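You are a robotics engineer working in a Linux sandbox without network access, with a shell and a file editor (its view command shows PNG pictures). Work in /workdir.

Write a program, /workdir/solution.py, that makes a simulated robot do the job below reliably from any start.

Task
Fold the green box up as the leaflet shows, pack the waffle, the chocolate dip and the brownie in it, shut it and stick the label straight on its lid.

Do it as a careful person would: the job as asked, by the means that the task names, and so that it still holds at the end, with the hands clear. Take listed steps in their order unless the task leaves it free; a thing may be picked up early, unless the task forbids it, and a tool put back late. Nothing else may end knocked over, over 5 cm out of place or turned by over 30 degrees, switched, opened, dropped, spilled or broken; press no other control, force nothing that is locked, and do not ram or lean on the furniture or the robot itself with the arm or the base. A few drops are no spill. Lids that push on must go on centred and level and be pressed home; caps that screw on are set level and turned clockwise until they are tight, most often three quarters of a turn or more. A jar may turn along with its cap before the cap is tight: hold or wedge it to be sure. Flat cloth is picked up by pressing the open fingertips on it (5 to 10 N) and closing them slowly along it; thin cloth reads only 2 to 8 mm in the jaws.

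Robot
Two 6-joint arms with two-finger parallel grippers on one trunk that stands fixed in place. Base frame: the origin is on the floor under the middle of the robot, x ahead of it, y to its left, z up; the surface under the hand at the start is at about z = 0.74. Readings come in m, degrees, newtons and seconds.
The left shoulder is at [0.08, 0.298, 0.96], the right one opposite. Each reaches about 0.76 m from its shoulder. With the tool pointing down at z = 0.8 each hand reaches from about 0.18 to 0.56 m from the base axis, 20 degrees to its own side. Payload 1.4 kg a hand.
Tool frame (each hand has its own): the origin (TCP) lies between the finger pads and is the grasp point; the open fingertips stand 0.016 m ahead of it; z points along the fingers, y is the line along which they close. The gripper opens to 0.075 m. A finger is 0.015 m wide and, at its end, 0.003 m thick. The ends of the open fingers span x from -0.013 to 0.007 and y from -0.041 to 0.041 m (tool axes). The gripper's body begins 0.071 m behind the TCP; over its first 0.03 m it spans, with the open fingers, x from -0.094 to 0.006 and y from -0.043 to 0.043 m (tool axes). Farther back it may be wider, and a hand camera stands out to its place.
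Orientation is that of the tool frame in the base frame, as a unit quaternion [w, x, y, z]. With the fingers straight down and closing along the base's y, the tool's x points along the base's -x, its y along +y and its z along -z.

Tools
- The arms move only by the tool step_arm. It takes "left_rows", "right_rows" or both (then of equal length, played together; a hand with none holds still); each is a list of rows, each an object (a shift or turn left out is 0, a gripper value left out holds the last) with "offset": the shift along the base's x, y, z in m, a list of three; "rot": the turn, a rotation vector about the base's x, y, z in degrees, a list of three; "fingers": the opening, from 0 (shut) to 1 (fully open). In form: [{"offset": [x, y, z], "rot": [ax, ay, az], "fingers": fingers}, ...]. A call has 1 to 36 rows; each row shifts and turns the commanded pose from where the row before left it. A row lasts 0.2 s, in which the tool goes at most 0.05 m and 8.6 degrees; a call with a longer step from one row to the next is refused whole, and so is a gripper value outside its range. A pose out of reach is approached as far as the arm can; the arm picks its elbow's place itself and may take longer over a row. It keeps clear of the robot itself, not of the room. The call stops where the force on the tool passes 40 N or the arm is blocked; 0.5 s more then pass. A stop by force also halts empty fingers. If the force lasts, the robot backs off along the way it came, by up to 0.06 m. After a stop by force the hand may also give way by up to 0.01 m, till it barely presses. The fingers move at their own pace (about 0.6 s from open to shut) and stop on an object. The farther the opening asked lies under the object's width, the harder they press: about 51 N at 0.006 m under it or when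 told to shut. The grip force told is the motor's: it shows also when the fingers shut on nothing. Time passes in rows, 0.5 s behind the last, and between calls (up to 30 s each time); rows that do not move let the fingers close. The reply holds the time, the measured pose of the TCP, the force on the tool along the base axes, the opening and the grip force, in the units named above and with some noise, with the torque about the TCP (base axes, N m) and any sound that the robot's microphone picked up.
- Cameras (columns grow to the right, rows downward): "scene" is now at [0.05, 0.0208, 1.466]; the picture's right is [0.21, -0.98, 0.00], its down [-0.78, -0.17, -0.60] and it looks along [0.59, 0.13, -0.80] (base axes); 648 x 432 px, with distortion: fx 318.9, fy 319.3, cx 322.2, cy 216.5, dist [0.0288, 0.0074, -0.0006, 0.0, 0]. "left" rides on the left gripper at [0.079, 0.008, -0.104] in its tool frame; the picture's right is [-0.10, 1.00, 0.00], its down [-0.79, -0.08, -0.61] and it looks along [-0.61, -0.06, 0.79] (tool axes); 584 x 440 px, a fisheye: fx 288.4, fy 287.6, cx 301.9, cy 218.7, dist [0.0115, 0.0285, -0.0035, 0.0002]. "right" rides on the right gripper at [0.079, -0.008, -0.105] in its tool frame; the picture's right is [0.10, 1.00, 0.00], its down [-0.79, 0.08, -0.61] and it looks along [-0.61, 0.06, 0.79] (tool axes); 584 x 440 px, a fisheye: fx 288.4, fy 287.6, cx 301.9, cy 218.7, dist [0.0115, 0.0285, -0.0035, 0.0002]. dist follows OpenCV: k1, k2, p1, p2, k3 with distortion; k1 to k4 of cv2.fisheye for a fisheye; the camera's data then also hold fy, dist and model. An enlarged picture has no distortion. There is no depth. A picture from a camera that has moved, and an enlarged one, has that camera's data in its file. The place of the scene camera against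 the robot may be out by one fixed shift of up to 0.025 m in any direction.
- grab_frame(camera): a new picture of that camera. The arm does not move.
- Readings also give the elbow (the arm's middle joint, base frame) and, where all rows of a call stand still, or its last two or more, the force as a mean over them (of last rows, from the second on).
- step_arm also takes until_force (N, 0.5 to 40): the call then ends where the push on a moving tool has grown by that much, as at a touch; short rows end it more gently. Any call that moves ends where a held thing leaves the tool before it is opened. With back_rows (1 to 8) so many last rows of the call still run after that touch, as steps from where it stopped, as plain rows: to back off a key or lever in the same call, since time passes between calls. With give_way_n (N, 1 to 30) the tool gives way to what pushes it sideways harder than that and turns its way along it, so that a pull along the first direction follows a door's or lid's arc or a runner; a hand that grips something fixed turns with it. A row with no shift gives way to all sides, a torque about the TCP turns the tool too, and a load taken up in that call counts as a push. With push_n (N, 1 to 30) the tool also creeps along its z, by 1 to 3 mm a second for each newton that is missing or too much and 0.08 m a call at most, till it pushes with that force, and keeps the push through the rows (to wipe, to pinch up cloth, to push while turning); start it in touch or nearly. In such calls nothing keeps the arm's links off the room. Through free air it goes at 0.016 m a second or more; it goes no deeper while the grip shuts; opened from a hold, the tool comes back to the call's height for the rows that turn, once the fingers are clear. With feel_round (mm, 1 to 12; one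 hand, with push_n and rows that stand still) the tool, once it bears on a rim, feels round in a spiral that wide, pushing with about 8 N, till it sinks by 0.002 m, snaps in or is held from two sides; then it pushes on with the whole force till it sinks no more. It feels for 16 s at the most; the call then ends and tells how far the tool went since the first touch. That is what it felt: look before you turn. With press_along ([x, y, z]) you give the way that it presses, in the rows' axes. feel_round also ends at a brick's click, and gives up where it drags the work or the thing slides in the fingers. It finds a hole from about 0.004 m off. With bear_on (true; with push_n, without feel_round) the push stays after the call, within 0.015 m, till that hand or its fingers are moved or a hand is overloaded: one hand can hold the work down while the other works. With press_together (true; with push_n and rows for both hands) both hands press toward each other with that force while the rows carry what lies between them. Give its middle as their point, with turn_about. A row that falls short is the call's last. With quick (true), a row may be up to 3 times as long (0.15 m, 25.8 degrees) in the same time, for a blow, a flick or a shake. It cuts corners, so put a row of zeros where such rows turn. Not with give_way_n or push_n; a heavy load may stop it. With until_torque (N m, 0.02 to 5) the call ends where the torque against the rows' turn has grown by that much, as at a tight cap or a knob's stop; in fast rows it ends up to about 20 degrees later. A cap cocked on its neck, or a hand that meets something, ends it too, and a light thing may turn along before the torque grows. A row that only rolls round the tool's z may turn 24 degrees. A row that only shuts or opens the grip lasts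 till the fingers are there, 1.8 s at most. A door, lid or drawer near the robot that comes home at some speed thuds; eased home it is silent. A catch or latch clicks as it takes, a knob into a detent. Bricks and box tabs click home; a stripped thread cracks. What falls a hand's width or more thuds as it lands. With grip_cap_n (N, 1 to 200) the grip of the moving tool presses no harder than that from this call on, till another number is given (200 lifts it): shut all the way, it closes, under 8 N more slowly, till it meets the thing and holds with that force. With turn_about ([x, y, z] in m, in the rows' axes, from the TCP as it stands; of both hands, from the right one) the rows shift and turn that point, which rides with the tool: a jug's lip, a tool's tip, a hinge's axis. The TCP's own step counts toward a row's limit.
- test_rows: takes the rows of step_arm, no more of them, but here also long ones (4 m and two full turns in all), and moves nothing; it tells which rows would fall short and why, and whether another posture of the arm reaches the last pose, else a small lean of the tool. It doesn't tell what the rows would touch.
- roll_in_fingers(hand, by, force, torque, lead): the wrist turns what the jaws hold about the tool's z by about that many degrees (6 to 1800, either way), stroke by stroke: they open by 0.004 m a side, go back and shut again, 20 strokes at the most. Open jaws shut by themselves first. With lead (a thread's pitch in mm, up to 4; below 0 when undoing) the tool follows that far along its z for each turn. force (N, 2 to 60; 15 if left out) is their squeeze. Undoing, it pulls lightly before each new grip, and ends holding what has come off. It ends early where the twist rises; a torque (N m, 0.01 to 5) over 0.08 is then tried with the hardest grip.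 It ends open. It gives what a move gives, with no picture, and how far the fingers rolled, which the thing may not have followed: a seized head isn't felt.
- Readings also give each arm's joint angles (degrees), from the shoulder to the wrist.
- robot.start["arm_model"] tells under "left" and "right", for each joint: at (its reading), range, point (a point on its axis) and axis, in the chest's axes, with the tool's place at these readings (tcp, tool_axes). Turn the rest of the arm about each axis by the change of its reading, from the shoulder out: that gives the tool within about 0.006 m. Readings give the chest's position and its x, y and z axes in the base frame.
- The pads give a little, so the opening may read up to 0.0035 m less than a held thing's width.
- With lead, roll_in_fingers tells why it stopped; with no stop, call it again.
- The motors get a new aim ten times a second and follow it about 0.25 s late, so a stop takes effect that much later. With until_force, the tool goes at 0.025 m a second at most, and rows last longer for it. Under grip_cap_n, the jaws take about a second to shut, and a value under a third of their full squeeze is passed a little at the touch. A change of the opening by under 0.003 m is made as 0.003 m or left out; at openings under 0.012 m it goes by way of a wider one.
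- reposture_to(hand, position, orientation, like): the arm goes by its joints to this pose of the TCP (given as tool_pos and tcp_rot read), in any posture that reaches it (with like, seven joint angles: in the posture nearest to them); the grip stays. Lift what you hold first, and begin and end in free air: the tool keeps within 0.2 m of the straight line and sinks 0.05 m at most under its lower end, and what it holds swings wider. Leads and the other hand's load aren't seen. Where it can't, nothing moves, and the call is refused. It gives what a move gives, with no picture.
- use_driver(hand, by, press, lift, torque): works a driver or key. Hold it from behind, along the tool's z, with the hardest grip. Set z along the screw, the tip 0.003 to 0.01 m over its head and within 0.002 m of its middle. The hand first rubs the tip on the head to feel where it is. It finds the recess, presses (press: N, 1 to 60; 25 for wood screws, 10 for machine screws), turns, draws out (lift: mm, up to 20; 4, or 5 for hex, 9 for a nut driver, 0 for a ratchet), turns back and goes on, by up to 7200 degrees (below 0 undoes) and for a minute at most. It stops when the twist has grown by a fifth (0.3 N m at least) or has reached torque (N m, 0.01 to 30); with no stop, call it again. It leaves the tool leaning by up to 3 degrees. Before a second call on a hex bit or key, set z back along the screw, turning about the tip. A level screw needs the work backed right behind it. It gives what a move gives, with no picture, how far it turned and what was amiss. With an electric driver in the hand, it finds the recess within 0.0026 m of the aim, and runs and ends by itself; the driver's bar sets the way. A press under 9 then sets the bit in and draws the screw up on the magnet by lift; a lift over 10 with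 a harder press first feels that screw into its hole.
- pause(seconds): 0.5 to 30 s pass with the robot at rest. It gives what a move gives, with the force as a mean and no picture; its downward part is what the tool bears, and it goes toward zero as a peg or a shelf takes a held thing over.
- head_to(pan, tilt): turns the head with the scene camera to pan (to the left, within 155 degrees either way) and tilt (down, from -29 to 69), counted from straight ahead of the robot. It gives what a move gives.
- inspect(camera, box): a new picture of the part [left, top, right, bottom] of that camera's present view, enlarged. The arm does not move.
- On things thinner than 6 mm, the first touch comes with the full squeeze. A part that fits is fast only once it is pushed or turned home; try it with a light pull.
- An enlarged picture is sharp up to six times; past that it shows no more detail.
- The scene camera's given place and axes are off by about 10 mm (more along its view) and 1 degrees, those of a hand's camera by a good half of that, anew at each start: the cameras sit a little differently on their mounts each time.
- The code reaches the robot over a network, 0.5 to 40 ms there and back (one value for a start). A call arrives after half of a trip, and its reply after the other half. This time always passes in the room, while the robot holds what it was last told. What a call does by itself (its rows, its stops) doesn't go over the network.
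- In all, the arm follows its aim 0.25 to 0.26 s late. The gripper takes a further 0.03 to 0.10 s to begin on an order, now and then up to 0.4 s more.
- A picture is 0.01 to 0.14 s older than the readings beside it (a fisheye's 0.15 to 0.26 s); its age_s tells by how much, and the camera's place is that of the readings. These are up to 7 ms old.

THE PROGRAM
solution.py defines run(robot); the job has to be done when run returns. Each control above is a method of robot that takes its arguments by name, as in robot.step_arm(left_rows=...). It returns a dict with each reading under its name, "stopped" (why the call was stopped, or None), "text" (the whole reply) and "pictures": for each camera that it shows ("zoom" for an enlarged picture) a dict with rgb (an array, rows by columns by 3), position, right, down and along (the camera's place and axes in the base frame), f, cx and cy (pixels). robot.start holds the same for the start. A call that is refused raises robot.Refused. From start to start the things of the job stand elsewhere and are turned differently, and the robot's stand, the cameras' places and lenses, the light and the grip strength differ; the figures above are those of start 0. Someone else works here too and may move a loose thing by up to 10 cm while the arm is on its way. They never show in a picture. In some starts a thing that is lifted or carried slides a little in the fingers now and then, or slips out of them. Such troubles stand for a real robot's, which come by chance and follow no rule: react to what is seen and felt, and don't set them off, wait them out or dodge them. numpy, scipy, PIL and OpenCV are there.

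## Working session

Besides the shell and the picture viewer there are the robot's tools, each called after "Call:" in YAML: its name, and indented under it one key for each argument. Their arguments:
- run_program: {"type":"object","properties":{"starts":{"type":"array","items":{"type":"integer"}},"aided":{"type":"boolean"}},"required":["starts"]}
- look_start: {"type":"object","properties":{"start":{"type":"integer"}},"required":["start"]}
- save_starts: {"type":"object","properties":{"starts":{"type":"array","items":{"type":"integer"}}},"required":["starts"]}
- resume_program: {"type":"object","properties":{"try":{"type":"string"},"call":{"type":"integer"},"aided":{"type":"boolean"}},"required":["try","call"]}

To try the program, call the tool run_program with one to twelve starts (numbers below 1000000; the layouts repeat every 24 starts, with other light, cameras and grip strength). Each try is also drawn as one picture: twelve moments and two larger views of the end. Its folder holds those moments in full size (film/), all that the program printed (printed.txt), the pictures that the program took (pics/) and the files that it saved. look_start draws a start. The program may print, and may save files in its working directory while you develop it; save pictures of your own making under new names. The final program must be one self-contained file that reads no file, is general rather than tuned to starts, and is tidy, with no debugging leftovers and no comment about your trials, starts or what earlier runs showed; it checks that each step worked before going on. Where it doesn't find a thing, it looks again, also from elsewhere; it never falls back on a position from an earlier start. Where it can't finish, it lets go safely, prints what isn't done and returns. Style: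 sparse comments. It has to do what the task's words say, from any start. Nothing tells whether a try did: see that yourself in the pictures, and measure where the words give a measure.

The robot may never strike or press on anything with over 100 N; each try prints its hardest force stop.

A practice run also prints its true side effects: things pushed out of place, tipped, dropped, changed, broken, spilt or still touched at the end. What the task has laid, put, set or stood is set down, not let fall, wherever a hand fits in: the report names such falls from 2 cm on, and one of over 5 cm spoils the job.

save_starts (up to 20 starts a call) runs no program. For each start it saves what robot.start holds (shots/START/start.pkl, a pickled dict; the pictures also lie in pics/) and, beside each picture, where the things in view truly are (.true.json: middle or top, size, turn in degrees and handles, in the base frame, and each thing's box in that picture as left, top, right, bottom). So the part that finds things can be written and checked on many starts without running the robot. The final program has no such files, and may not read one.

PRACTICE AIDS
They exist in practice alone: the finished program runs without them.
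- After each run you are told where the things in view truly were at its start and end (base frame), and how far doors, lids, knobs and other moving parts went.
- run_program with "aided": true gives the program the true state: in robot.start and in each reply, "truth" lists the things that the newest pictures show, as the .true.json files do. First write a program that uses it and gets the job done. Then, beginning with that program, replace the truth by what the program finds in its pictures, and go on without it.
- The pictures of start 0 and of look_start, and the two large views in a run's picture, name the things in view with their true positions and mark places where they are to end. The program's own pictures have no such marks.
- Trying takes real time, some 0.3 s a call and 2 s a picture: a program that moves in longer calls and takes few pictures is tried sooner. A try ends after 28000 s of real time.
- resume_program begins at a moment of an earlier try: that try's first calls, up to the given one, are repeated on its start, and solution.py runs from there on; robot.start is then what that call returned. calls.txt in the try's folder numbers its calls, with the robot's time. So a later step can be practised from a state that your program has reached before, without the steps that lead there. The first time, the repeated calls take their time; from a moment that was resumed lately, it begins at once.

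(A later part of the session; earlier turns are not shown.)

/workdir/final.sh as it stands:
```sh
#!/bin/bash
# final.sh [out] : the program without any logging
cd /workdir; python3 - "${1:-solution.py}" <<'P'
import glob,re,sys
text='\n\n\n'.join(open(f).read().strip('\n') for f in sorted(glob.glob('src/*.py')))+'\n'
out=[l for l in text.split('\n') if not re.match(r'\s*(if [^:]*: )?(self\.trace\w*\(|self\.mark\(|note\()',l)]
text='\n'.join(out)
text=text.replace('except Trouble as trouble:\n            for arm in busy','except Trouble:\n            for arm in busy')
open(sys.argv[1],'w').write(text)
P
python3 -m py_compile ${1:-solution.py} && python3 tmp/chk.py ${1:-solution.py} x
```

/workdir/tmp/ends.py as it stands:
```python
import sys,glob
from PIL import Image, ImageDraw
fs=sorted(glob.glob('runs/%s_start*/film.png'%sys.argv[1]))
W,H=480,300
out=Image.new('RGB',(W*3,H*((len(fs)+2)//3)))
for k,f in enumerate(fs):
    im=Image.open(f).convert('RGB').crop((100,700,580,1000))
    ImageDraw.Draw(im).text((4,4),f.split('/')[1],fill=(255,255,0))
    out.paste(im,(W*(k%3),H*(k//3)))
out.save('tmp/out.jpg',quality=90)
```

Call:
resume_program:
  try: "110_start225"
  call: 310
  aided: true

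```text
start 225: the program ran to its end; ended at 700 s after 121 calls; force stops 2, the hardest at 40 N; side effects: none; picture: runs/112_start225/film.png
truly, at the start (base frame, m): green box middle [0.397, -0.025, 0.741], turned -87.0 degrees; waffle middle [0.607, 0.253, 0.749], turned -78.0 degrees; green box inside top [0.401, -0.025, 0.743], turned -87.0 degrees; chocolate dip middle [0.5, 0.401, 0.748], turned 154.0 degrees; brownie middle [0.375, 0.326, 0.748], turned -4.0 degrees; label middle [0.546, -0.444, 0.815], turned -97.0 degrees; green box right front ear middle [0.31, -0.158, 0.741], turned to -0.0 degrees (shut 90.0, open 0.0); green box front wall middle [0.301, -0.031, 0.741], turned to 0.0 degrees (shut 90.0, open 0.0); green box left inner wall middle [0.384, 0.186, 0.741], turned to 0.0 degrees (shut 90.0, open 0.0); green box right outer wall middle [0.405, -0.163, 0.741], turned to 0.0 degrees (shut 90.0, open 0.0); green box left wall top middle [0.386, 0.149, 0.741], turned to 0.0 degrees (shut 90.0, open 0.0); green box right wall top middle [0.407, -0.2, 0.741], turned to 0.0 degrees (shut 90.0, open 0.0); green box left outer wall middle [0.389, 0.112, 0.741], turned to 0.0 degrees (shut 90.0, open 0.0); green box right inner wall middle [0.409, -0.237, 0.741], turned to 0.0 degrees (shut 90.0, open 0.0); green box left front ear middle [0.295, 0.096, 0.741], turned to -0.0 degrees (shut 90.0, open 0.0); green box right back ear middle [0.498, -0.147, 0.741], turned to 0.0 degrees (shut 90.0, open 0.0)
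truly, at the end (base frame, m): green box middle [0.437, 0.054, 0.741], turned -91.0 degrees; waffle middle [0.605, 0.287, 0.749], turned -42.0 degrees; green box inside top [0.441, 0.054, 0.743], turned -91.0 degrees; chocolate dip middle [0.5, 0.401, 0.748], turned 154.0 degrees; brownie middle [0.361, 0.349, 0.748], turned -3.0 degrees; label middle [0.546, -0.444, 0.815], turned -97.0 degrees; label feeder middle [0.583, -0.449, 0.777], turned -97.0 degrees; green box left wall top middle [0.438, 0.155, 0.809], turned to 90.8 degrees (shut 90.0, open 0.0); green box left front ear middle [0.405, 0.155, 0.774], turned to 89.5 degrees (shut 90.0, open 0.0); green box left lid wing middle [0.503, 0.171, 0.87], turned to -0.5 degrees (shut 90.0, open 0.0); green box left outer wall middle [0.438, 0.158, 0.776], turned to 89.6 degrees (shut 90.0, open 0.0); green box left inner wall middle [0.438, 0.151, 0.776], turned to 88.6 degrees (shut 90.0, open 0.0); green box left back ear middle [0.473, 0.154, 0.775], turned to 89.5 degrees (shut 90.0, open 0.0)
truly, parts that move: green box right front ear turns from 90 (shut) to 0 (open) degrees: -0 at the start, -78.9 to 172 on the way, 89.5 at the end; green box front wall turns from 90 (shut) to 0 (open) degrees: 0 at the start, 0 to 162.1 on the way, 90.2 at the end; green box left inner wall turns from 90 (shut) to 0 (open) degrees: 0 at the start, 0 to 109.4 on the way, 88.6 at the end; green box right outer wall turns from 90 (shut) to 0 (open) degrees: 0 at the start, 0 to 90.5 on the way, 89.6 at the end; green box left wall top turns from 90 (shut) to 0 (open) degrees: 0 at the start, -0.2 to 99.1 on the way, 90.8 at the end; green box right wall top turns from 90 (shut) to 0 (open) degrees: 0 at the start, 0 to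 98.5 on the way, 88.6 at the end; green box left outer wall turns from 90 (shut) to 0 (open) degrees: 0 at the start, -0.7 to 90.5 on the way, 89.6 at the end; green box right inner wall turns from 90 (shut) to 0 (open) degrees: 0 at the start, 0 to 110.3 on the way, 90.7 at the end
```

```bash
cd /workdir; grep -v "^\[[0-9]*\] roll" runs/112_start225/log.txt | sed -E 's/(fe|be)[LR]=[0-9/!]+ //g; s/box \[[^]]*\] //' | cut -c1-210
```

```text
[310] least -4
[313] aim right [-0.2  0.8  3. ] 0.43
[323] shut -91 tilt 0 | oL=33 tL=26 iL=4 oR=90 tR=71 iR=109 r tip [92.8 16.3 14.4] err [ 3.9 -1.7 -3.3] F [ 2. -1.  5.] g35.2 w9
[326] down 0 -92 tilt 0 | oL=33 tL=26 iL=4 oR=90 tR=70 iR=110 r tip [93.8 16.9 15.6] err [-6.2 -1.1 -6.4] F [-4.  1. 13.] g31.1 w9
[329] hard 0 -91 tilt 0 | oL=33 tL=26 iL=4 oR=90 tR=72 iR=108 r tip [95.7 20.3 15.5] err [-4.3 -9.7  5.5] F [-1. -4. 27.] g31.9 w9
[330] hard 0 -91 tilt 0 | oL=33 tL=26 iL=4 oR=90 tR=74 iR=106 r tip [97.1 17.2 10.4] err [ -2.9 -12.8   0.4] F [-1. -4. 31.] g31.8 w9
[331] hard 0 -91 tilt 0 | oL=33 tL=26 iL=4 oR=90 tR=78 iR=103 r tip [96.9 17.8 10.8] err [ -3.1 -12.2   0.8] F [-0. -5. 35.] g32.1 w9
[332] STOPPED stopped in row 3 (right hand): the force on the tool passed its limit at 40 N (the readings are from after the stop); the commanded pose is now the measured one
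[332] TEXT heard: click, click
[333] trying stopped in row 3 (right hand): the force on the tool passed its limit at 40 N (the readings are from after the stop); the commanded pose is now the measured one
[339] aim right [ -6.1  -5.4 -10.1] 2.08
[340] look outerR topR innerR [423, 52] -92  F=93 B=89 oL=35 tL=29 oR=90 tR=99 iR=86/98!  996/34 
[347] leaned 2 -90 tilt 0 | oL=32 tL=26 iL=4 oR=90 tR=82 iR=99 r tip [103.9  28.8  21.6] err [ 3.9 -1.2  4.6] F [ 2. -6.  6.] g5.3 w10
[348] palm 2 -90 tilt 0 | oL=32 tL=26 iL=4 oR=90 tR=86 iR=95 r tip [102.2  30.7  18.3] err [2.2 0.7 8.3] F [ 3. -5. 21.] g4.9 w10
[349] palm 2 -90 tilt 0 | oL=32 tL=26 iL=4 oR=90 tR=92 iR=88 r tip [103.   29.4  14.1] err [ 3.  -0.6  4.1] F [ 2. -4. 27.] g5.3 w10
[350] palm 2 -90 tilt 0 | oL=32 tL=26 iL=4 oR=90 tR=92 iR=88 r tip [104.4  27.6  12.4] err [ 4.4 -2.4  2.4] F [ 1. -2. 32.] g5.2 w10
[354] LOCKED R 2
[360] aim left [-1.2 -0.1 -2.5] 1.0
[361] look outerL topL [427, 51] -90  F=91 B=89 oL=33/31 tL=29/26  1657/96 
[362] hold right 0
[371] look  [428, 52] -89  F=91 B=89 oL=32 tL=28  1313/66 
[371] least -10
[382] shut -90 tilt 0 | oL=90 tL=71 iL=109 oR=90 tR=91 iR=90 l tip [-101.9   14.3   18.8] err [-13.2  -3.7  -1.5] F [-6. -2.  7.] g32.4 w17
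[384] TEXT heard: click, click
[385] down 2 -90 tilt 0 | oL=90 tL=81 iL=100 oR=90 tR=91 iR=90 l tip [-100.6   13.5   18.2] err [-0.6 -4.5 -3.8] F [ 0. -0. 15.] g19.5 w9
[388] hard 2 -91 tilt 0 | oL=90 tL=81 iL=99 oR=90 tR=91 iR=90 l tip [-102.2   20.9   15.8] err [-2.2 -9.1  5.8] F [-3. -9. 29.] g19.7 w9
[389] hard 2 -91 tilt 0 | oL=90 tL=83 iL=98 oR=90 tR=91 iR=90 l tip [-101.9   20.8   13.7] err [-1.9 -9.2  3.7] F [-1. -8. 33.] g19.9 w9
[390] hard 2 -91 tilt 0 | oL=90 tL=86 iL=94 oR=90 tR=91 iR=90 l tip [-103.    18.2   11.7] err [ -3.  -11.8   1.7] F [-1. -8. 37.] g19.7 w9
[391] STOPPED stopped in row 3 (left hand): the force on the tool passed its limit at 40 N (the readings are from after the stop); the commanded pose is now the measured one
[392] trying stopped in row 3 (left hand): the force on the tool passed its limit at 40 N (the readings are from after the stop); the commanded pose is now the measured one
[398] aim left [ -7.7   3.7 -12.6] 2.34
[404] aim right [-4.1 -1.2 -5. ] 1.54
[405] look outerL topL innerL [432, 54] -90  F=91 B=89 oL=90/90 tL=92/91 iL=87/88  1295/140 
[406] hold right 0
[413] look  [432, 57] -89  F=91 B=90 oL=90 tL=93 iL=86  982/103 
[419] leaned 2 -91 tilt 0 | oL=90 tL=91 iL=89 oR=90 tR=90 iR=91 l tip [-102.2   27.5   22.1] err [-2.2 -2.5  5.1] F [-3. -6.  8.] g8.1 w10
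[420] palm 2 -91 tilt 0 | oL=90 tL=91 iL=89 oR=90 tR=90 iR=91 l tip [-100.8   30.7   18.2] err [-0.8  0.7  8.2] F [-1. -4. 23.] g7.0 w10
[421] palm 2 -91 tilt 0 | oL=90 tL=91 iL=89 oR=90 tR=90 iR=91 l tip [-102.1   27.7   13.8] err [-2.1 -2.3  3.8] F [-2. -1. 27.] g6.8 w10
[422] palm 2 -91 tilt 0 | oL=90 tL=91 iL=89 oR=90 tR=90 iR=91 l tip [-102.    27.5   12.7] err [-2.  -2.5  2.7] F [-0. -1. 31.] g6.9 w9
[426] LOCKED L 2
[431] look  [436, 58] -90   1288/95 
[431] end -91 tilt 0 | oL=90 tL=91 iL=89 
[431] CKPT end call 431
```

```bash
cd /workdir && ./final.sh >/dev/null 2>&1; cp solution.py final_113.py; diff final_111.py solution.py; python3 -m py_compile solution.py; nproc; for r in 099 110 111; do for d in runs/${r}_*; do a=$(stat -c %Y $d/pics/000_scene.png); b=$(stat -c %Y $d/film.png); echo -n "$(date -d @$a +%H:%M)-$(date -d @$b +%H:%M)/$(tail -1 $d/calls.txt | awk '{print int($2)}') "; done; echo; done
```

```text
2168a2169,2175
>     def seat_side(self, arm):
>         """Takes a side that is already rolled in from above, and presses it home."""
>         self.approach(arm, self.at((arm.side * 99.5, 14, 26), (0, tan(42), -1)), 0.66, clear=0.1)
>         if np.linalg.norm(arm.lag) > 0.014:
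>             raise Stopped("a finger has landed on the wall")
>         self.press_ridge(arm)
> 
2543,2545c2550,2557
<         """Rolls a side in till both of its tabs are heard to click."""
<         c, holder = "LR"[arm.side > 0], self.other(arm)
<         for _ in range(5):
---
>         """Rolls a side in and presses it home, till both tabs are heard to click or it has stayed in after several presses."""
>         c, holder, stayed = "LR"[arm.side > 0], self.other(arm), 0
>         creases = [name + c for name in ("outer", "top", "inner")]
> 
>         def rolled_in():
>             return self.angles["outer" + c] > 80 and sum(self.angles[name] for name in creases) > 250
> 
>         for _ in range(6):
2548c2560
<             done = self.trying(self.roll_side, arm)
---
>             done = self.trying(self.seat_side if rolled_in() else self.roll_side, arm)
2557c2569,2572
<             self.look("outer%s top%s inner%s" % (c, c, c))
---
>             self.look(" ".join(creases))
>             stayed = stayed + 1 if rolled_in() else 0
>             if stayed + min(self.clicks, 2) >= 4:
>                 return self.note_locked(c)
2
00:00-00:00/1340 00:00-00:00/1332 00:00-00:00/1284 00:00-00:00/1161 00:00-00:00/1295 00:00-00:00/1445 00:00-00:00/1306 00:00-00:00/1235 00:00-00:00/1281 00:00-00:00/1253 00:00-00:00/1599 00:00-00:00/1303 
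00:00-00:00/1236 00:00-00:00/1386 00:00-00:00/1126 00:00-00:00/1223 00:00-00:00/1285 00:00-00:00/1289 00:00-00:00/1361 00:00-00:00/1210 00:00-00:00/1225 00:00-00:00/1223 00:00-00:00/1203 00:00-00:00/1424 
00:00-00:00/1214 00:00-00:00/1173 00:00-00:00/1160 00:00-00:00/1425 00:00-00:00/1433 00:00-00:00/1178 00:00-00:00/1192 00:00-00:00/1927 00:00-00:00/1274 00:00-00:00/1207 00:00-00:00/1153 00:00-00:00/1201 
```

Call:
run_program:
  starts: [247,248,249,250,251,252,253,254,255,256]

```text
start 247: the program ran to its end; ended at 1294 s after 835 calls; force stops 0; side effects: box waffle broken; picture: runs/113_start247/film.png
truly, at the start (base frame, m): green box middle [0.425, 0.117, 0.741], turned -94.0 degrees; waffle middle [0.759, 0.313, 0.749], turned 55.0 degrees; green box inside top [0.429, 0.117, 0.743], turned -94.0 degrees; chocolate dip middle [0.424, 0.485, 0.748], turned -162.0 degrees; brownie middle [0.576, 0.411, 0.748], turned 15.0 degrees; label middle [0.537, -0.223, 0.815], turned -90.0 degrees; green box right front ear middle [0.323, -0.004, 0.741], turned to -0.0 degrees (shut 90.0, open 0.0); green box right wall top middle [0.414, -0.057, 0.741], turned to 0.0 degrees (shut 90.0, open 0.0); green box right outer wall middle [0.416, -0.02, 0.741], turned to 0.0 degrees (shut 90.0, open 0.0); green box right inner wall middle [0.412, -0.094, 0.741], turned to 0.0 degrees (shut 90.0, open 0.0); green box front wall middle [0.33, 0.124, 0.741], turned to 0.0 degrees (shut 90.0, open 0.0); green box left front ear middle [0.34, 0.251, 0.741], turned to -0.0 degrees (shut 90.0, open 0.0); green box left outer wall middle [0.434, 0.255, 0.741], turned to 0.0 degrees (shut 90.0, open 0.0); green box left wall top middle [0.437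, 0.292, 0.741], turned to 0.0 degrees (shut 90.0, open 0.0); green box right back ear middle [0.511, -0.016, 0.741], turned to 0.0 degrees (shut 90.0, open 0.0); green box left inner wall middle [0.439, 0.329, 0.741], turned to 0.0 degrees (shut 90.0, open 0.0)
truly, at the end (base frame, m): green box middle [0.435, 0.025, 0.741], turned -89.0 degrees; brownie middle [0.419, 0.058, 0.751], turned -89.0 degrees; label middle [0.437, -0.001, 0.809], turned -88.0 degrees; green box left wall top middle [0.434, 0.125, 0.81], turned to 83.5 degrees (shut 90.0, open 0.0); green box left front ear middle [0.399, 0.125, 0.775], turned to 89.6 degrees (shut 90.0, open 0.0); green box left outer wall middle [0.434, 0.128, 0.776], turned to 89.6 degrees (shut 90.0, open 0.0); green box left inner wall middle [0.434, 0.121, 0.777], turned to 95.9 degrees (shut 90.0, open 0.0)
truly, parts that move: green box right front ear turns from 90 (shut) to 0 (open) degrees: -0 at the start, -78.9 to 172 on the way, 89.5 at the end; green box right wall top turns from 90 (shut) to 0 (open) degrees: 0 at the start, -0.3 to 98.8 on the way, 91.6 at the end; green box right outer wall turns from 90 (shut) to 0 (open) degrees: 0 at the start, 0 to 90.7 on the way, 89.6 at the end; green box right inner wall turns from 90 (shut) to 0 (open) degrees: 0 at the start, -0.1 to 111.4 on the way, 87.8 at the end; green box front wall turns from 90 (shut) to 0 (open) degrees: 0 at the start, 0 to 162.1 on the way, 89.2 at the end; green box left front ear turns from 90 (shut) to 0 (open) degrees: -0 at the start, -78.9 to 172 on the way, 89.6 at the end; green box left outer wall turns from 90 (shut) to 0 (open) degrees: 0 at the start, 0 to 90.4 on the way, 89.6 at the end; green box left wall top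 turns from 90 (shut) to 0 (open) degrees: 0 at the start, -0.2 to 99 on the way, 83.5 at the end
The box is packed, shut and labelled.

start 248: the program ran to its end; ended at 1222 s after 777 calls; force stops 0; side effects: none; picture: runs/113_start248/film.png
truly, at the start (base frame, m): green box middle [0.393, -0.035, 0.741], turned -96.0 degrees; waffle middle [0.613, 0.253, 0.749], turned 59.0 degrees; green box inside top [0.397, -0.035, 0.743], turned -96.0 degrees; chocolate dip middle [0.513, 0.387, 0.748], turned 101.0 degrees; brownie middle [0.4, 0.296, 0.748], turned 111.0 degrees; label middle [0.363, -0.458, 0.815], turned -65.0 degrees; label feeder middle [0.398, -0.441, 0.777], turned -65.0 degrees; green box left front ear middle [0.313, 0.102, 0.741], turned to -0.0 degrees (shut 90.0, open 0.0); green box left inner wall middle [0.416, 0.176, 0.741], turned to 0.0 degrees (shut 90.0, open 0.0); green box left wall top middle [0.412, 0.139, 0.741], turned to 0.0 degrees (shut 90.0, open 0.0); green box left outer wall middle [0.408, 0.102, 0.741], turned to 0.0 degrees (shut 90.0, open 0.0); green box right inner wall middle [0.371, -0.245, 0.741], turned to 0.0 degrees (shut 90.0, open 0.0); green box front wall middle [0.299, -0.024, 0.741], turned to 0.0 degrees (shut 90.0, open 0.0); green box right wall top middle [0.375, -0.208, 0.741], turned to 0.0 degrees (shut 90.0, open 0.0); green box left back ear middle [0.501, 0.082, 0.741], turned to 0.0 degrees (shut 90.0, open 0.0); green box right outer wall middle [0.379, -0.171, 0.741], turned to 0.0 degrees (shut 90.0, open 0.0)
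truly, at the end (base frame, m): green box middle [0.445, 0.022, 0.741], turned -82.0 degrees; brownie middle [0.421, 0.055, 0.751], turned 98.0 degrees; label middle [0.453, 0.002, 0.809], turned -82.0 degrees; label feeder middle [0.398, -0.441, 0.777], turned -65.0 degrees; green box left wall top middle [0.432, 0.121, 0.81], turned to 87.6 degrees (shut 90.0, open 0.0); green box left front ear middle [0.398, 0.116, 0.775], turned to 89.5 degrees (shut 90.0, open 0.0); green box left outer wall middle [0.431, 0.124, 0.776], turned to 89.6 degrees (shut 90.0, open 0.0)
truly, parts that move: green box left front ear turns from 90 (shut) to 0 (open) degrees: -0 at the start, -78.9 to 172 on the way, 89.5 at the end; green box left inner wall turns from 90 (shut) to 0 (open) degrees: 0 at the start, 0 to 111.5 on the way, 91.8 at the end; green box left wall top turns from 90 (shut) to 0 (open) degrees: 0 at the start, -0.2 to 98.6 on the way, 87.6 at the end; green box left outer wall turns from 90 (shut) to 0 (open) degrees: 0 at the start, -0.4 to 90.8 on the way, 89.6 at the end; green box right inner wall turns from 90 (shut) to 0 (open) degrees: 0 at the start, -1.4 to 111.7 on the way, 92.6 at the end; green box front wall turns from 90 (shut) to 0 (open) degrees: 0 at the start, 0 to 162.1 on the way, 89.2 at the end; green box right wall top turns from 90 (shut) to 0 (open) degrees: 0 at the start, 0 to 91 on the way, 86.8 at the end; green box left back ear turns from 90 (shut) to 0 (open) degrees: 0 at the start, 0 to 172 on the way, 89.5 at the end
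The box is packed, shut and labelled.

start 249: the program ran to its end; ended at 1179 s after 740 calls; force stops 0; side effects: none; picture: runs/113_start249/film.png
truly, at the start (base frame, m): green box middle [0.397, -0.025, 0.741], turned -87.0 degrees; waffle middle [0.607, 0.253, 0.749], turned -78.0 degrees; green box inside top [0.401, -0.025, 0.743], turned -87.0 degrees; chocolate dip middle [0.5, 0.401, 0.748], turned 154.0 degrees; brownie middle [0.375, 0.326, 0.748], turned -4.0 degrees; label middle [0.546, -0.444, 0.815], turned -97.0 degrees; green box front wall middle [0.301, -0.031, 0.741], turned to 0.0 degrees (shut 90.0, open 0.0); green box right front ear middle [0.31, -0.158, 0.741], turned to -0.0 degrees (shut 90.0, open 0.0); green box left front ear middle [0.295, 0.096, 0.741], turned to -0.0 degrees (shut 90.0, open 0.0); green box right outer wall middle [0.405, -0.163, 0.741], turned to 0.0 degrees (shut 90.0, open 0.0); green box left inner wall middle [0.384, 0.186, 0.741], turned to 0.0 degrees (shut 90.0, open 0.0); green box left outer wall middle [0.389, 0.112, 0.741], turned to 0.0 degrees (shut 90.0, open 0.0); green box left wall top middle [0.386, 0.149, 0.741], turned to 0.0 degrees (shut 90.0, open 0.0); green box right wall top middle [0.407, -0.2, 0.741], turned to 0.0 degrees (shut 90.0, open 0.0); green box back wall middle [0.492, -0.02, 0.741], turned to -0.0 degrees (shut 90.0, open 0.0); green box right inner wall middle [0.409, -0.237, 0.741], turned to 0.0 degrees (shut 90.0, open 0.0)
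truly, at the end (base frame, m): green box middle [0.428, 0.021, 0.741], turned -89.0 degrees; brownie middle [0.408, 0.055, 0.751], turned -89.0 degrees; label middle [0.434, -0.004, 0.809], turned -92.0 degrees; label feeder middle [0.583, -0.449, 0.777], turned -97.0 degrees; green box left wall top middle [0.427, 0.122, 0.809], turned to 92.3 degrees (shut 90.0, open 0.0); green box left front ear middle [0.393, 0.121, 0.775], turned to 89.5 degrees (shut 90.0, open 0.0); green box left outer wall middle [0.427, 0.125, 0.776], turned to 89.6 degrees (shut 90.0, open 0.0)
truly, parts that move: green box front wall turns from 90 (shut) to 0 (open) degrees: 0 at the start, 0 to 162.1 on the way, 89.2 at the end; green box right front ear turns from 90 (shut) to 0 (open) degrees: -0 at the start, -78.9 to 172 on the way, 89.5 at the end; green box left front ear turns from 90 (shut) to 0 (open) degrees: -0 at the start, -78.9 to 172 on the way, 89.5 at the end; green box right outer wall turns from 90 (shut) to 0 (open) degrees: 0 at the start, 0 to 90.5 on the way, 89.6 at the end; green box left inner wall turns from 90 (shut) to 0 (open) degrees: 0 at the start, 0 to 107.8 on the way, 87 at the end; green box left outer wall turns from 90 (shut) to 0 (open) degrees: 0 at the start, -0.4 to 90.5 on the way, 89.6 at the end; green box left wall top turns from 90 (shut) to 0 (open) degrees: 0 at the start, -0.2 to 99.2 on the way, 92.3 at the end; green box right wall top turns from 90 (shut) to 0 (open) degrees: 0 at the start, -0.1 to 99.2 on the way, 89.3 at the end
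The box is packed, shut and labelled.

start 250: the program ran to its end; ended at 1180 s after 740 calls; force stops 0; side effects: none; picture: runs/113_start250/film.png
truly, at the start (base frame, m): green box middle [0.471, 0.067, 0.741], turned -149.0 degrees; waffle middle [0.503, 0.398, 0.749], turned -54.0 degrees; green box inside top [0.473, 0.064, 0.743], turned -149.0 degrees; chocolate dip middle [0.256, 0.273, 0.748], turned -82.0 degrees; brownie middle [0.369, 0.347, 0.748], turned -104.0 degrees; label middle [0.292, -0.34, 0.815], turned -125.0 degrees; label feeder middle [0.323, -0.362, 0.777], turned -125.0 degrees; green box front wall middle [0.422, 0.149, 0.741], turned to 0.0 degrees (shut 90.0, open 0.0); green box left front ear middle [0.532, 0.214, 0.741], turned to -0.0 degrees (shut 90.0, open 0.0); green box right front ear middle [0.314, 0.082, 0.741], turned to -0.0 degrees (shut 90.0, open 0.0); green box left outer wall middle [0.589, 0.138, 0.741], turned to 0.0 degrees (shut 90.0, open 0.0); green box right lid wing middle [0.469, -0.156, 0.741], turned to 0.0 degrees (shut 90.0, open 0.0); green box left wall top middle [0.621, 0.157, 0.741], turned to 0.0 degrees (shut 90.0, open 0.0); green box right outer wall middle [0.353, -0.004, 0.741], turned to 0.0 degrees (shut 90.0, open 0.0); green box left inner wall middle [0.653, 0.176, 0.741], turned to 0.0 degrees (shut 90.0, open 0.0); green box right wall top middle [0.321, -0.023, 0.741], turned to 0.0 degrees (shut 90.0, open 0.0)
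truly, at the end (base frame, m): green box middle [0.435, 0.024, 0.741], turned -87.0 degrees; brownie middle [0.413, 0.055, 0.751], turned -87.0 degrees; label middle [0.436, 0.003, 0.809], turned -87.0 degrees; label feeder middle [0.323, -0.362, 0.777], turned -125.0 degrees; green box left wall top middle [0.43, 0.124, 0.81], turned to 89.9 degrees (shut 90.0, open 0.0); green box left front ear middle [0.396, 0.122, 0.775], turned to 89.5 degrees (shut 90.0, open 0.0); green box left outer wall middle [0.43, 0.127, 0.776], turned to 89.6 degrees (shut 90.0, open 0.0)
truly, parts that move: green box front wall turns from 90 (shut) to 0 (open) degrees: 0 at the start, -0.1 to 162 on the way, 89.2 at the end; green box left front ear turns from 90 (shut) to 0 (open) degrees: -0 at the start, -78.9 to 172 on the way, 89.5 at the end; green box right front ear turns from 90 (shut) to 0 (open) degrees: -0 at the start, -78.9 to 172 on the way, 89.5 at the end; green box left outer wall turns from 90 (shut) to 0 (open) degrees: 0 at the start, 0 to 90.5 on the way, 89.6 at the end; green box right lid wing turns from 90 (shut) to 0 (open) degrees: 0 at the start, -1.5 to 171.7 on the way, 89.1 at the end; green box left wall top turns from 90 (shut) to 0 (open) degrees: 0 at the start, -0.1 to 99.1 on the way, 89.9 at the end; green box right outer wall turns from 90 (shut) to 0 (open) degrees: 0 at the start, -0.1 to 90.7 on the way, 89.6 at the end; green box left inner wall turns from 90 (shut) to 0 (open) degrees: 0 at the start, 0 to 108 on the way, 89.5 at the end
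The box is packed, shut and labelled.

start 251: the program ran to its end; ended at 1289 s after 784 calls; force stops 1, the hardest at 40 N; side effects: none; picture: runs/113_start251/film.png
truly, at the start (base frame, m): green box middle [0.448, -0.016, 0.741], turned -63.0 degrees; waffle middle [0.581, 0.381, 0.749], turned -44.0 degrees; green box inside top [0.452, -0.014, 0.743], turned -63.0 degrees; chocolate dip middle [0.414, 0.352, 0.748], turned -133.0 degrees; brownie middle [0.294, 0.272, 0.748], turned -159.0 degrees; label middle [0.438, -0.421, 0.815], turned -57.0 degrees; green box front wall middle [0.363, -0.058, 0.741], turned to 0.0 degrees (shut 90.0, open 0.0); green box right front ear middle [0.421, -0.172, 0.741], turned to -0.0 degrees (shut 90.0, open 0.0); green box left front ear middle [0.307, 0.056, 0.741], turned to -0.0 degrees (shut 90.0, open 0.0); green box left inner wall middle [0.353, 0.173, 0.741], turned to 0.0 degrees (shut 90.0, open 0.0); green box left wall top middle [0.37, 0.141, 0.741], turned to 0.0 degrees (shut 90.0, open 0.0); green box left outer wall middle [0.387, 0.107, 0.741], turned to 0.0 degrees (shut 90.0, open 0.0); green box right outer wall middle [0.51, -0.139, 0.741], turned to 0.0 degrees (shut 90.0, open 0.0); green box right wall top middle [0.527, -0.172, 0.741], turned to 0.0 degrees (shut 90.0, open 0.0); green box back wall middle [0.534, 0.027, 0.741], turned to -0.0 degrees (shut 90.0, open 0.0); green box left back ear middle [0.475, 0.14, 0.741], turned to 0.0 degrees (shut 90.0, open 0.0)
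truly, at the end (base frame, m): green box middle [0.456, 0.027, 0.741], turned -88.0 degrees; brownie middle [0.436, 0.059, 0.751], turned -88.0 degrees; label middle [0.461, 0.013, 0.809], turned -90.0 degrees; label feeder middle [0.47, -0.4, 0.777], turned -57.0 degrees; green box left wall top middle [0.453, 0.127, 0.81], turned to 88.4 degrees (shut 90.0, open 0.0); green box left front ear middle [0.418, 0.126, 0.775], turned to 89.5 degrees (shut 90.0, open 0.0)
truly, parts that move: green box front wall turns from 90 (shut) to 0 (open) degrees: 0 at the start, 0 to 161.8 on the way, 89.2 at the end; green box right front ear turns from 90 (shut) to 0 (open) degrees: -0 at the start, -78.9 to 172 on the way, 89.5 at the end; green box left front ear turns from 90 (shut) to 0 (open) degrees: -0 at the start, -78.9 to 172 on the way, 89.5 at the end; green box left inner wall turns from 90 (shut) to 0 (open) degrees: 0 at the start, 0 to 112.9 on the way, 91 at the end; green box left wall top turns from 90 (shut) to 0 (open) degrees: 0 at the start, -0.2 to 99.2 on the way, 88.4 at the end; green box left outer wall turns from 90 (shut) to 0 (open) degrees: 0 at the start, -0.4 to 90.5 on the way, 89.6 at the end; green box right outer wall turns from 90 (shut) to 0 (open) degrees: 0 at the start, 0 to 90.7 on the way, 89.6 at the end; green box right wall top turns from 90 (shut) to 0 (open) degrees: 0 at the start, 0 to 98.7 on the way, 89.3 at the end
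The box is packed, shut and labelled.

start 252: the program ran to its end; ended at 1245 s after 810 calls; force stops 0; side effects: none; picture: runs/113_start252/film.png
truly, at the start (base frame, m): green box middle [0.416, -0.099, 0.741], turned -109.0 degrees; waffle middle [0.456, 0.343, 0.749], turned 160.0 degrees; green box inside top [0.419, -0.101, 0.743], turned -109.0 degrees; chocolate dip middle [0.369, 0.178, 0.748], turned 71.0 degrees; brownie middle [0.471, 0.228, 0.748], turned -139.0 degrees; label middle [0.6, -0.385, 0.815], turned -108.0 degrees; green box right front ear middle [0.286, -0.19, 0.741], turned to -0.0 degrees (shut 90.0, open 0.0); green box front wall middle [0.325, -0.069, 0.741], turned to 0.0 degrees (shut 90.0, open 0.0); green box right outer wall middle [0.372, -0.229, 0.741], turned to 0.0 degrees (shut 90.0, open 0.0); green box right wall top middle [0.36, -0.265, 0.741], turned to 0.0 degrees (shut 90.0, open 0.0); green box right inner wall middle [0.348, -0.3, 0.741], turned to 0.0 degrees (shut 90.0, open 0.0); green box left front ear middle [0.367, 0.052, 0.741], turned to -0.0 degrees (shut 90.0, open 0.0); green box right back ear middle [0.464, -0.25, 0.741], turned to 0.0 degrees (shut 90.0, open 0.0); green box back wall middle [0.506, -0.13, 0.741], turned to -0.0 degrees (shut 90.0, open 0.0); green box left outer wall middle [0.46, 0.031, 0.741], turned to 0.0 degrees (shut 90.0, open 0.0); green box left wall top middle [0.472, 0.066, 0.741], turned to 0.0 degrees (shut 90.0, open 0.0)
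truly, at the end (base frame, m): green box middle [0.446, 0.02, 0.741], turned -88.0 degrees; chocolate dip middle [0.424, -0.025, 0.751], turned 68.0 degrees; brownie middle [0.425, 0.054, 0.751], turned -88.0 degrees; label middle [0.449, 0.003, 0.809], turned -87.0 degrees; green box left wall top middle [0.442, 0.12, 0.81], turned to 88.2 degrees (shut 90.0, open 0.0); green box left front ear middle [0.408, 0.119, 0.775], turned to 89.5 degrees (shut 90.0, open 0.0)
truly, parts that move: green box right front ear turns from 90 (shut) to 0 (open) degrees: -0 at the start, -78.9 to 172 on the way, 89.5 at the end; green box front wall turns from 90 (shut) to 0 (open) degrees: 0 at the start, 0 to 162.1 on the way, 89.3 at the end; green box right outer wall turns from 90 (shut) to 0 (open) degrees: 0 at the start, 0 to 90.5 on the way, 89.6 at the end; green box right wall top turns from 90 (shut) to 0 (open) degrees: 0 at the start, -0.1 to 99.1 on the way, 89.2 at the end; green box right inner wall turns from 90 (shut) to 0 (open) degrees: 0 at the start, 0 to 110.4 on the way, 90.2 at the end; green box left front ear turns from 90 (shut) to 0 (open) degrees: -0 at the start, -78.9 to 172 on the way, 89.5 at the end; green box right back ear turns from 90 (shut) to 0 (open) degrees: 0 at the start, 0 to 172 on the way, 89.6 at the end; green box back wall turns from 90 (shut) to 0 (open) degrees: -0 at the start, -0 to 92.2 on the way, 91.1 at the end
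The box is packed, shut and labelled.

start 253: the program ran to its end; ended at 1452 s after 896 calls; force stops 1, the hardest at 40 N; side effects: none; picture: runs/113_start253/film.png
truly, at the start (base frame, m): green box middle [0.551, 0.025, 0.741], turned 59.0 degrees; waffle middle [0.537, 0.402, 0.749], turned -91.0 degrees; green box inside top [0.547, 0.027, 0.743], turned 59.0 degrees; chocolate dip middle [0.41, 0.321, 0.748], turned 25.0 degrees; brownie middle [0.736, 0.359, 0.748], turned -4.0 degrees; label middle [0.44, -0.296, 0.815], turned -92.0 degrees; label feeder middle [0.478, -0.297, 0.777], turned -92.0 degrees; green box left inner wall middle [0.441, -0.156, 0.741], turned to 0.0 degrees (shut 90.0, open 0.0); green box left wall top middle [0.46, -0.125, 0.741], turned to 0.0 degrees (shut 90.0, open 0.0); green box left outer wall middle [0.479, -0.093, 0.741], turned to 0.0 degrees (shut 90.0, open 0.0); green box left front ear middle [0.565, -0.133, 0.741], turned to -0.0 degrees (shut 90.0, open 0.0); green box left back ear middle [0.404, -0.036, 0.741], turned to 0.0 degrees (shut 90.0, open 0.0); green box right lid wing middle [0.449, 0.223, 0.741], turned to 0.0 degrees (shut 90.0, open 0.0)
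truly, at the end (base frame, m): green box middle [0.437, 0.019, 0.741], turned -91.0 degrees; brownie middle [0.418, 0.055, 0.751], turned -91.0 degrees; label middle [0.437, 0.005, 0.809], turned -89.0 degrees; label feeder middle [0.478, -0.297, 0.777], turned -92.0 degrees; green box left wall top middle [0.439, 0.119, 0.81], turned to 89.2 degrees (shut 90.0, open 0.0); green box left front ear middle [0.404, 0.119, 0.775], turned to 89.5 degrees (shut 90.0, open 0.0)
truly, parts that move: green box left inner wall turns from 90 (shut) to 0 (open) degrees: 0 at the start, -0.2 to 107.9 on the way, 90.2 at the end; green box left wall top turns from 90 (shut) to 0 (open) degrees: 0 at the start, 0 to 99.4 on the way, 89.2 at the end; green box left outer wall turns from 90 (shut) to 0 (open) degrees: 0 at the start, -0.6 to 90.5 on the way, 89.6 at the end; green box left front ear turns from 90 (shut) to 0 (open) degrees: -0 at the start, -78.9 to 172 on the way, 89.5 at the end; green box left back ear turns from 90 (shut) to 0 (open) degrees: 0 at the start, 0 to 172 on the way, 89.5 at the end; green box right lid wing turns from 90 (shut) to 0 (open) degrees: 0 at the start, -0.7 to 168.2 on the way, 89.1 at the end; green box tuck flap turns from 90 (shut) to 0 (open) degrees: -0 at the start, -0 to 137.7 on the way, 88.5 at the end; green box left lid wing turns from 90 (shut) to 0 (open) degrees: 0 at the start, -1.5 to 166 on the way, 89.1 at the end
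The box is packed, shut and labelled.

start 254: the program ran to its end; ended at 1174 s after 731 calls; force stops 0; side effects: none; picture: runs/113_start254/film.png
truly, at the start (base frame, m): green box middle [0.504, -0.05, 0.741], turned 31.0 degrees; waffle middle [0.531, 0.29, 0.749], turned 174.0 degrees; green box inside top [0.502, -0.047, 0.743], turned 31.0 degrees; chocolate dip middle [0.48, 0.394, 0.748], turned -39.0 degrees; brownie middle [0.372, 0.419, 0.748], turned 159.0 degrees; label middle [0.413, -0.37, 0.815], turned -90.0 degrees; green box left wall top middle [0.354, -0.14, 0.741], turned to 0.0 degrees (shut 90.0, open 0.0); green box left inner wall middle [0.323, -0.159, 0.741], turned to 0.0 degrees (shut 90.0, open 0.0); green box left back ear middle [0.346, -0.035, 0.741], turned to 0.0 degrees (shut 90.0, open 0.0); green box left outer wall middle [0.386, -0.121, 0.741], turned to 0.0 degrees (shut 90.0, open 0.0); green box tuck flap middle [0.36, 0.19, 0.741], turned to -0.0 degrees (shut 90.0, open 0.0); green box left lid wing middle [0.305, 0.052, 0.741], turned to 0.0 degrees (shut 90.0, open 0.0); green box left front ear middle [0.443, -0.197, 0.741], turned to -0.0 degrees (shut 90.0, open 0.0); green box right lid wing middle [0.506, 0.173, 0.741], turned to 0.0 degrees (shut 90.0, open 0.0); green box lid middle [0.406, 0.112, 0.741], turned to -0.0 degrees (shut 90.0, open 0.0); green box back wall middle [0.455, 0.032, 0.741], turned to -0.0 degrees (shut 90.0, open 0.0)
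truly, at the end (base frame, m): green box middle [0.433, 0.024, 0.741], turned -91.0 degrees; brownie middle [0.414, 0.059, 0.751], turned 89.0 degrees; label middle [0.435, 0.009, 0.809], turned -92.0 degrees; label feeder middle [0.451, -0.37, 0.777], turned -90.0 degrees; green box left front ear middle [0.4, 0.125, 0.775], turned to 89.5 degrees (shut 90.0, open 0.0); green box left wall top middle [0.434, 0.124, 0.81], turned to 88.1 degrees (shut 90.0, open 0.0)
truly, parts that move: green box left wall top turns from 90 (shut) to 0 (open) degrees: 0 at the start, -0.2 to 99.3 on the way, 88.1 at the end; green box left inner wall turns from 90 (shut) to 0 (open) degrees: 0 at the start, 0 to 111.2 on the way, 91.3 at the end; green box left back ear turns from 90 (shut) to 0 (open) degrees: 0 at the start, 0 to 172 on the way, 89.6 at the end; green box left outer wall turns from 90 (shut) to 0 (open) degrees: 0 at the start, -0.2 to 90.5 on the way, 89.6 at the end; green box tuck flap turns from 90 (shut) to 0 (open) degrees: -0 at the start, -0 to 133.7 on the way, 88.6 at the end; green box left lid wing turns from 90 (shut) to 0 (open) degrees: 0 at the start, -0.6 to 168 on the way, 91.6 at the end; green box left front ear turns from 90 (shut) to 0 (open) degrees: -0 at the start, -78.8 to 172 on the way, 89.5 at the end; green box right lid wing turns from 90 (shut) to 0 (open) degrees: 0 at the start, -1.5 to 171.4 on the way, 89.1 at the end
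The box is packed, shut and labelled.

start 255: the program ran to its end; ended at 1282 s after 799 calls; force stops 0; side effects: none; picture: runs/113_start255/film.png
truly, at the start (base frame, m): green box middle [0.461, -0.039, 0.741], turned -118.0 degrees; waffle middle [0.745, 0.226, 0.749], turned 78.0 degrees; green box inside top [0.465, -0.041, 0.743], turned -118.0 degrees; chocolate dip middle [0.415, 0.287, 0.748], turned -85.0 degrees; brownie middle [0.294, 0.381, 0.748], turned 167.0 degrees; label middle [0.388, -0.398, 0.815], turned -96.0 degrees; label feeder middle [0.425, -0.402, 0.777], turned -96.0 degrees; green box right inner wall middle [0.363, -0.226, 0.741], turned to 0.0 degrees (shut 90.0, open 0.0); green box right wall top middle [0.38, -0.193, 0.741], turned to 0.0 degrees (shut 90.0, open 0.0); green box right outer wall middle [0.397, -0.16, 0.741], turned to 0.0 degrees (shut 90.0, open 0.0); green box right back ear middle [0.485, -0.195, 0.741], turned to 0.0 degrees (shut 90.0, open 0.0); green box right front ear middle [0.319, -0.107, 0.741], turned to -0.0 degrees (shut 90.0, open 0.0); green box right lid wing middle [0.575, -0.231, 0.741], turned to 0.0 degrees (shut 90.0, open 0.0)
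truly, at the end (base frame, m): green box middle [0.445, 0.026, 0.741], turned -91.0 degrees; brownie middle [0.426, 0.059, 0.751], turned 88.0 degrees; label middle [0.445, 0.006, 0.809], turned -92.0 degrees; label feeder middle [0.425, -0.402, 0.777], turned -96.0 degrees; green box left wall top middle [0.447, 0.126, 0.81], turned to 90.3 degrees (shut 90.0, open 0.0); green box left front ear middle [0.413, 0.127, 0.775], turned to 89.5 degrees (shut 90.0, open 0.0)
truly, parts that move: green box right inner wall turns from 90 (shut) to 0 (open) degrees: 0 at the start, 0 to 108.5 on the way, 90.3 at the end; green box right wall top turns from 90 (shut) to 0 (open) degrees: 0 at the start, 0 to 98.7 on the way, 89 at the end; green box right outer wall turns from 90 (shut) to 0 (open) degrees: 0 at the start, 0 to 90.8 on the way, 89.6 at the end; green box right back ear turns from 90 (shut) to 0 (open) degrees: 0 at the start, 0 to 172 on the way, 89.6 at the end; green box right front ear turns from 90 (shut) to 0 (open) degrees: -0 at the start, -78.9 to 172 on the way, 89.5 at the end; green box right lid wing turns from 90 (shut) to 0 (open) degrees: 0 at the start, -0.4 to 168.3 on the way, 89.1 at the end; green box left outer wall turns from 90 (shut) to 0 (open) degrees: 0 at the start, -0.5 to 90.5 on the way, 89.6 at the end; green box front wall turns from 90 (shut) to 0 (open) degrees: 0 at the start, 0 to 162.1 on the way, 89.2 at the end
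The box is packed, shut and labelled.

start 256: the program ran to its end; ended at 1254 s after 800 calls; force stops 1, the hardest at 40 N; side effects: none; picture: runs/113_start256/film.png
truly, at the start (base frame, m): green box middle [0.481, 0.034, 0.741], turned -150.0 degrees; waffle middle [0.568, 0.347, 0.749], turned -28.0 degrees; green box inside top [0.483, 0.03, 0.743], turned -150.0 degrees; chocolate dip middle [0.375, 0.432, 0.748], turned 8.0 degrees; brownie middle [0.316, 0.316, 0.748], turned 173.0 degrees; label middle [0.313, -0.264, 0.815], turned -103.0 degrees; green box right inner wall middle [0.299, -0.073, 0.741], turned to 0.0 degrees (shut 90.0, open 0.0); green box right wall top middle [0.33, -0.055, 0.741], turned to 0.0 degrees (shut 90.0, open 0.0); green box right outer wall middle [0.363, -0.036, 0.741], turned to 0.0 degrees (shut 90.0, open 0.0); green box right front ear middle [0.324, 0.05, 0.741], turned to -0.0 degrees (shut 90.0, open 0.0); green box right back ear middle [0.419, -0.112, 0.741], turned to 0.0 degrees (shut 90.0, open 0.0); label feeder middle [0.35, -0.273, 0.777], turned -103.0 degrees; green box front wall middle [0.433, 0.116, 0.741], turned to 0.0 degrees (shut 90.0, open 0.0); green box right lid wing middle [0.476, -0.19, 0.741], turned to 0.0 degrees (shut 90.0, open 0.0); green box back wall middle [0.53, -0.049, 0.741], turned to -0.0 degrees (shut 90.0, open 0.0); green box left front ear middle [0.543, 0.18, 0.741], turned to -0.0 degrees (shut 90.0, open 0.0)
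truly, at the end (base frame, m): green box middle [0.432, 0.016, 0.741], turned -89.0 degrees; brownie middle [0.412, 0.049, 0.751], turned -89.0 degrees; label middle [0.43, -0.002, 0.809], turned -89.0 degrees; label feeder middle [0.35, -0.273, 0.777], turned -103.0 degrees; green box left wall top middle [0.43, 0.117, 0.81], turned to 83.7 degrees (shut 90.0, open 0.0); green box left front ear middle [0.396, 0.116, 0.775], turned to 89.5 degrees (shut 90.0, open 0.0)
truly, parts that move: green box right inner wall turns from 90 (shut) to 0 (open) degrees: 0 at the start, 0 to 109.1 on the way, 92.6 at the end; green box right wall top turns from 90 (shut) to 0 (open) degrees: 0 at the start, -0.2 to 94.1 on the way, 86.8 at the end; green box right outer wall turns from 90 (shut) to 0 (open) degrees: 0 at the start, -0.1 to 91.4 on the way, 89.6 at the end; green box right front ear turns from 90 (shut) to 0 (open) degrees: -0 at the start, -78.9 to 172 on the way, 89.5 at the end; green box right back ear turns from 90 (shut) to 0 (open) degrees: 0 at the start, 0 to 172 on the way, 89.6 at the end; green box front wall turns from 90 (shut) to 0 (open) degrees: 0 at the start, -0.1 to 161.8 on the way, 89.2 at the end; green box right lid wing turns from 90 (shut) to 0 (open) degrees: 0 at the start, -2.3 to 172 on the way, 89.1 at the end; green box back wall turns from 90 (shut) to 0 (open) degrees: -0 at the start, -0 to 92.2 on the way, 91.1 at the end
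The box is packed, shut and labelled.
```

```bash
cd /workdir && cmp solution.py final_113.py && echo same && python3 tmp/ends.py 113; grep -nE "open\(|pickle|note\(|trace|truth|imwrite" solution.py | head; grep -n "print(" solution.py
```

```text
same
2638:                print("The %s is no longer outside the box, but doesn't show in it." % name)
2758:                print("Not done: %s (%s)." % (", ".join(list(tasks)[k:]), trouble))
2760:        print("The box is packed, shut and labelled.")
```

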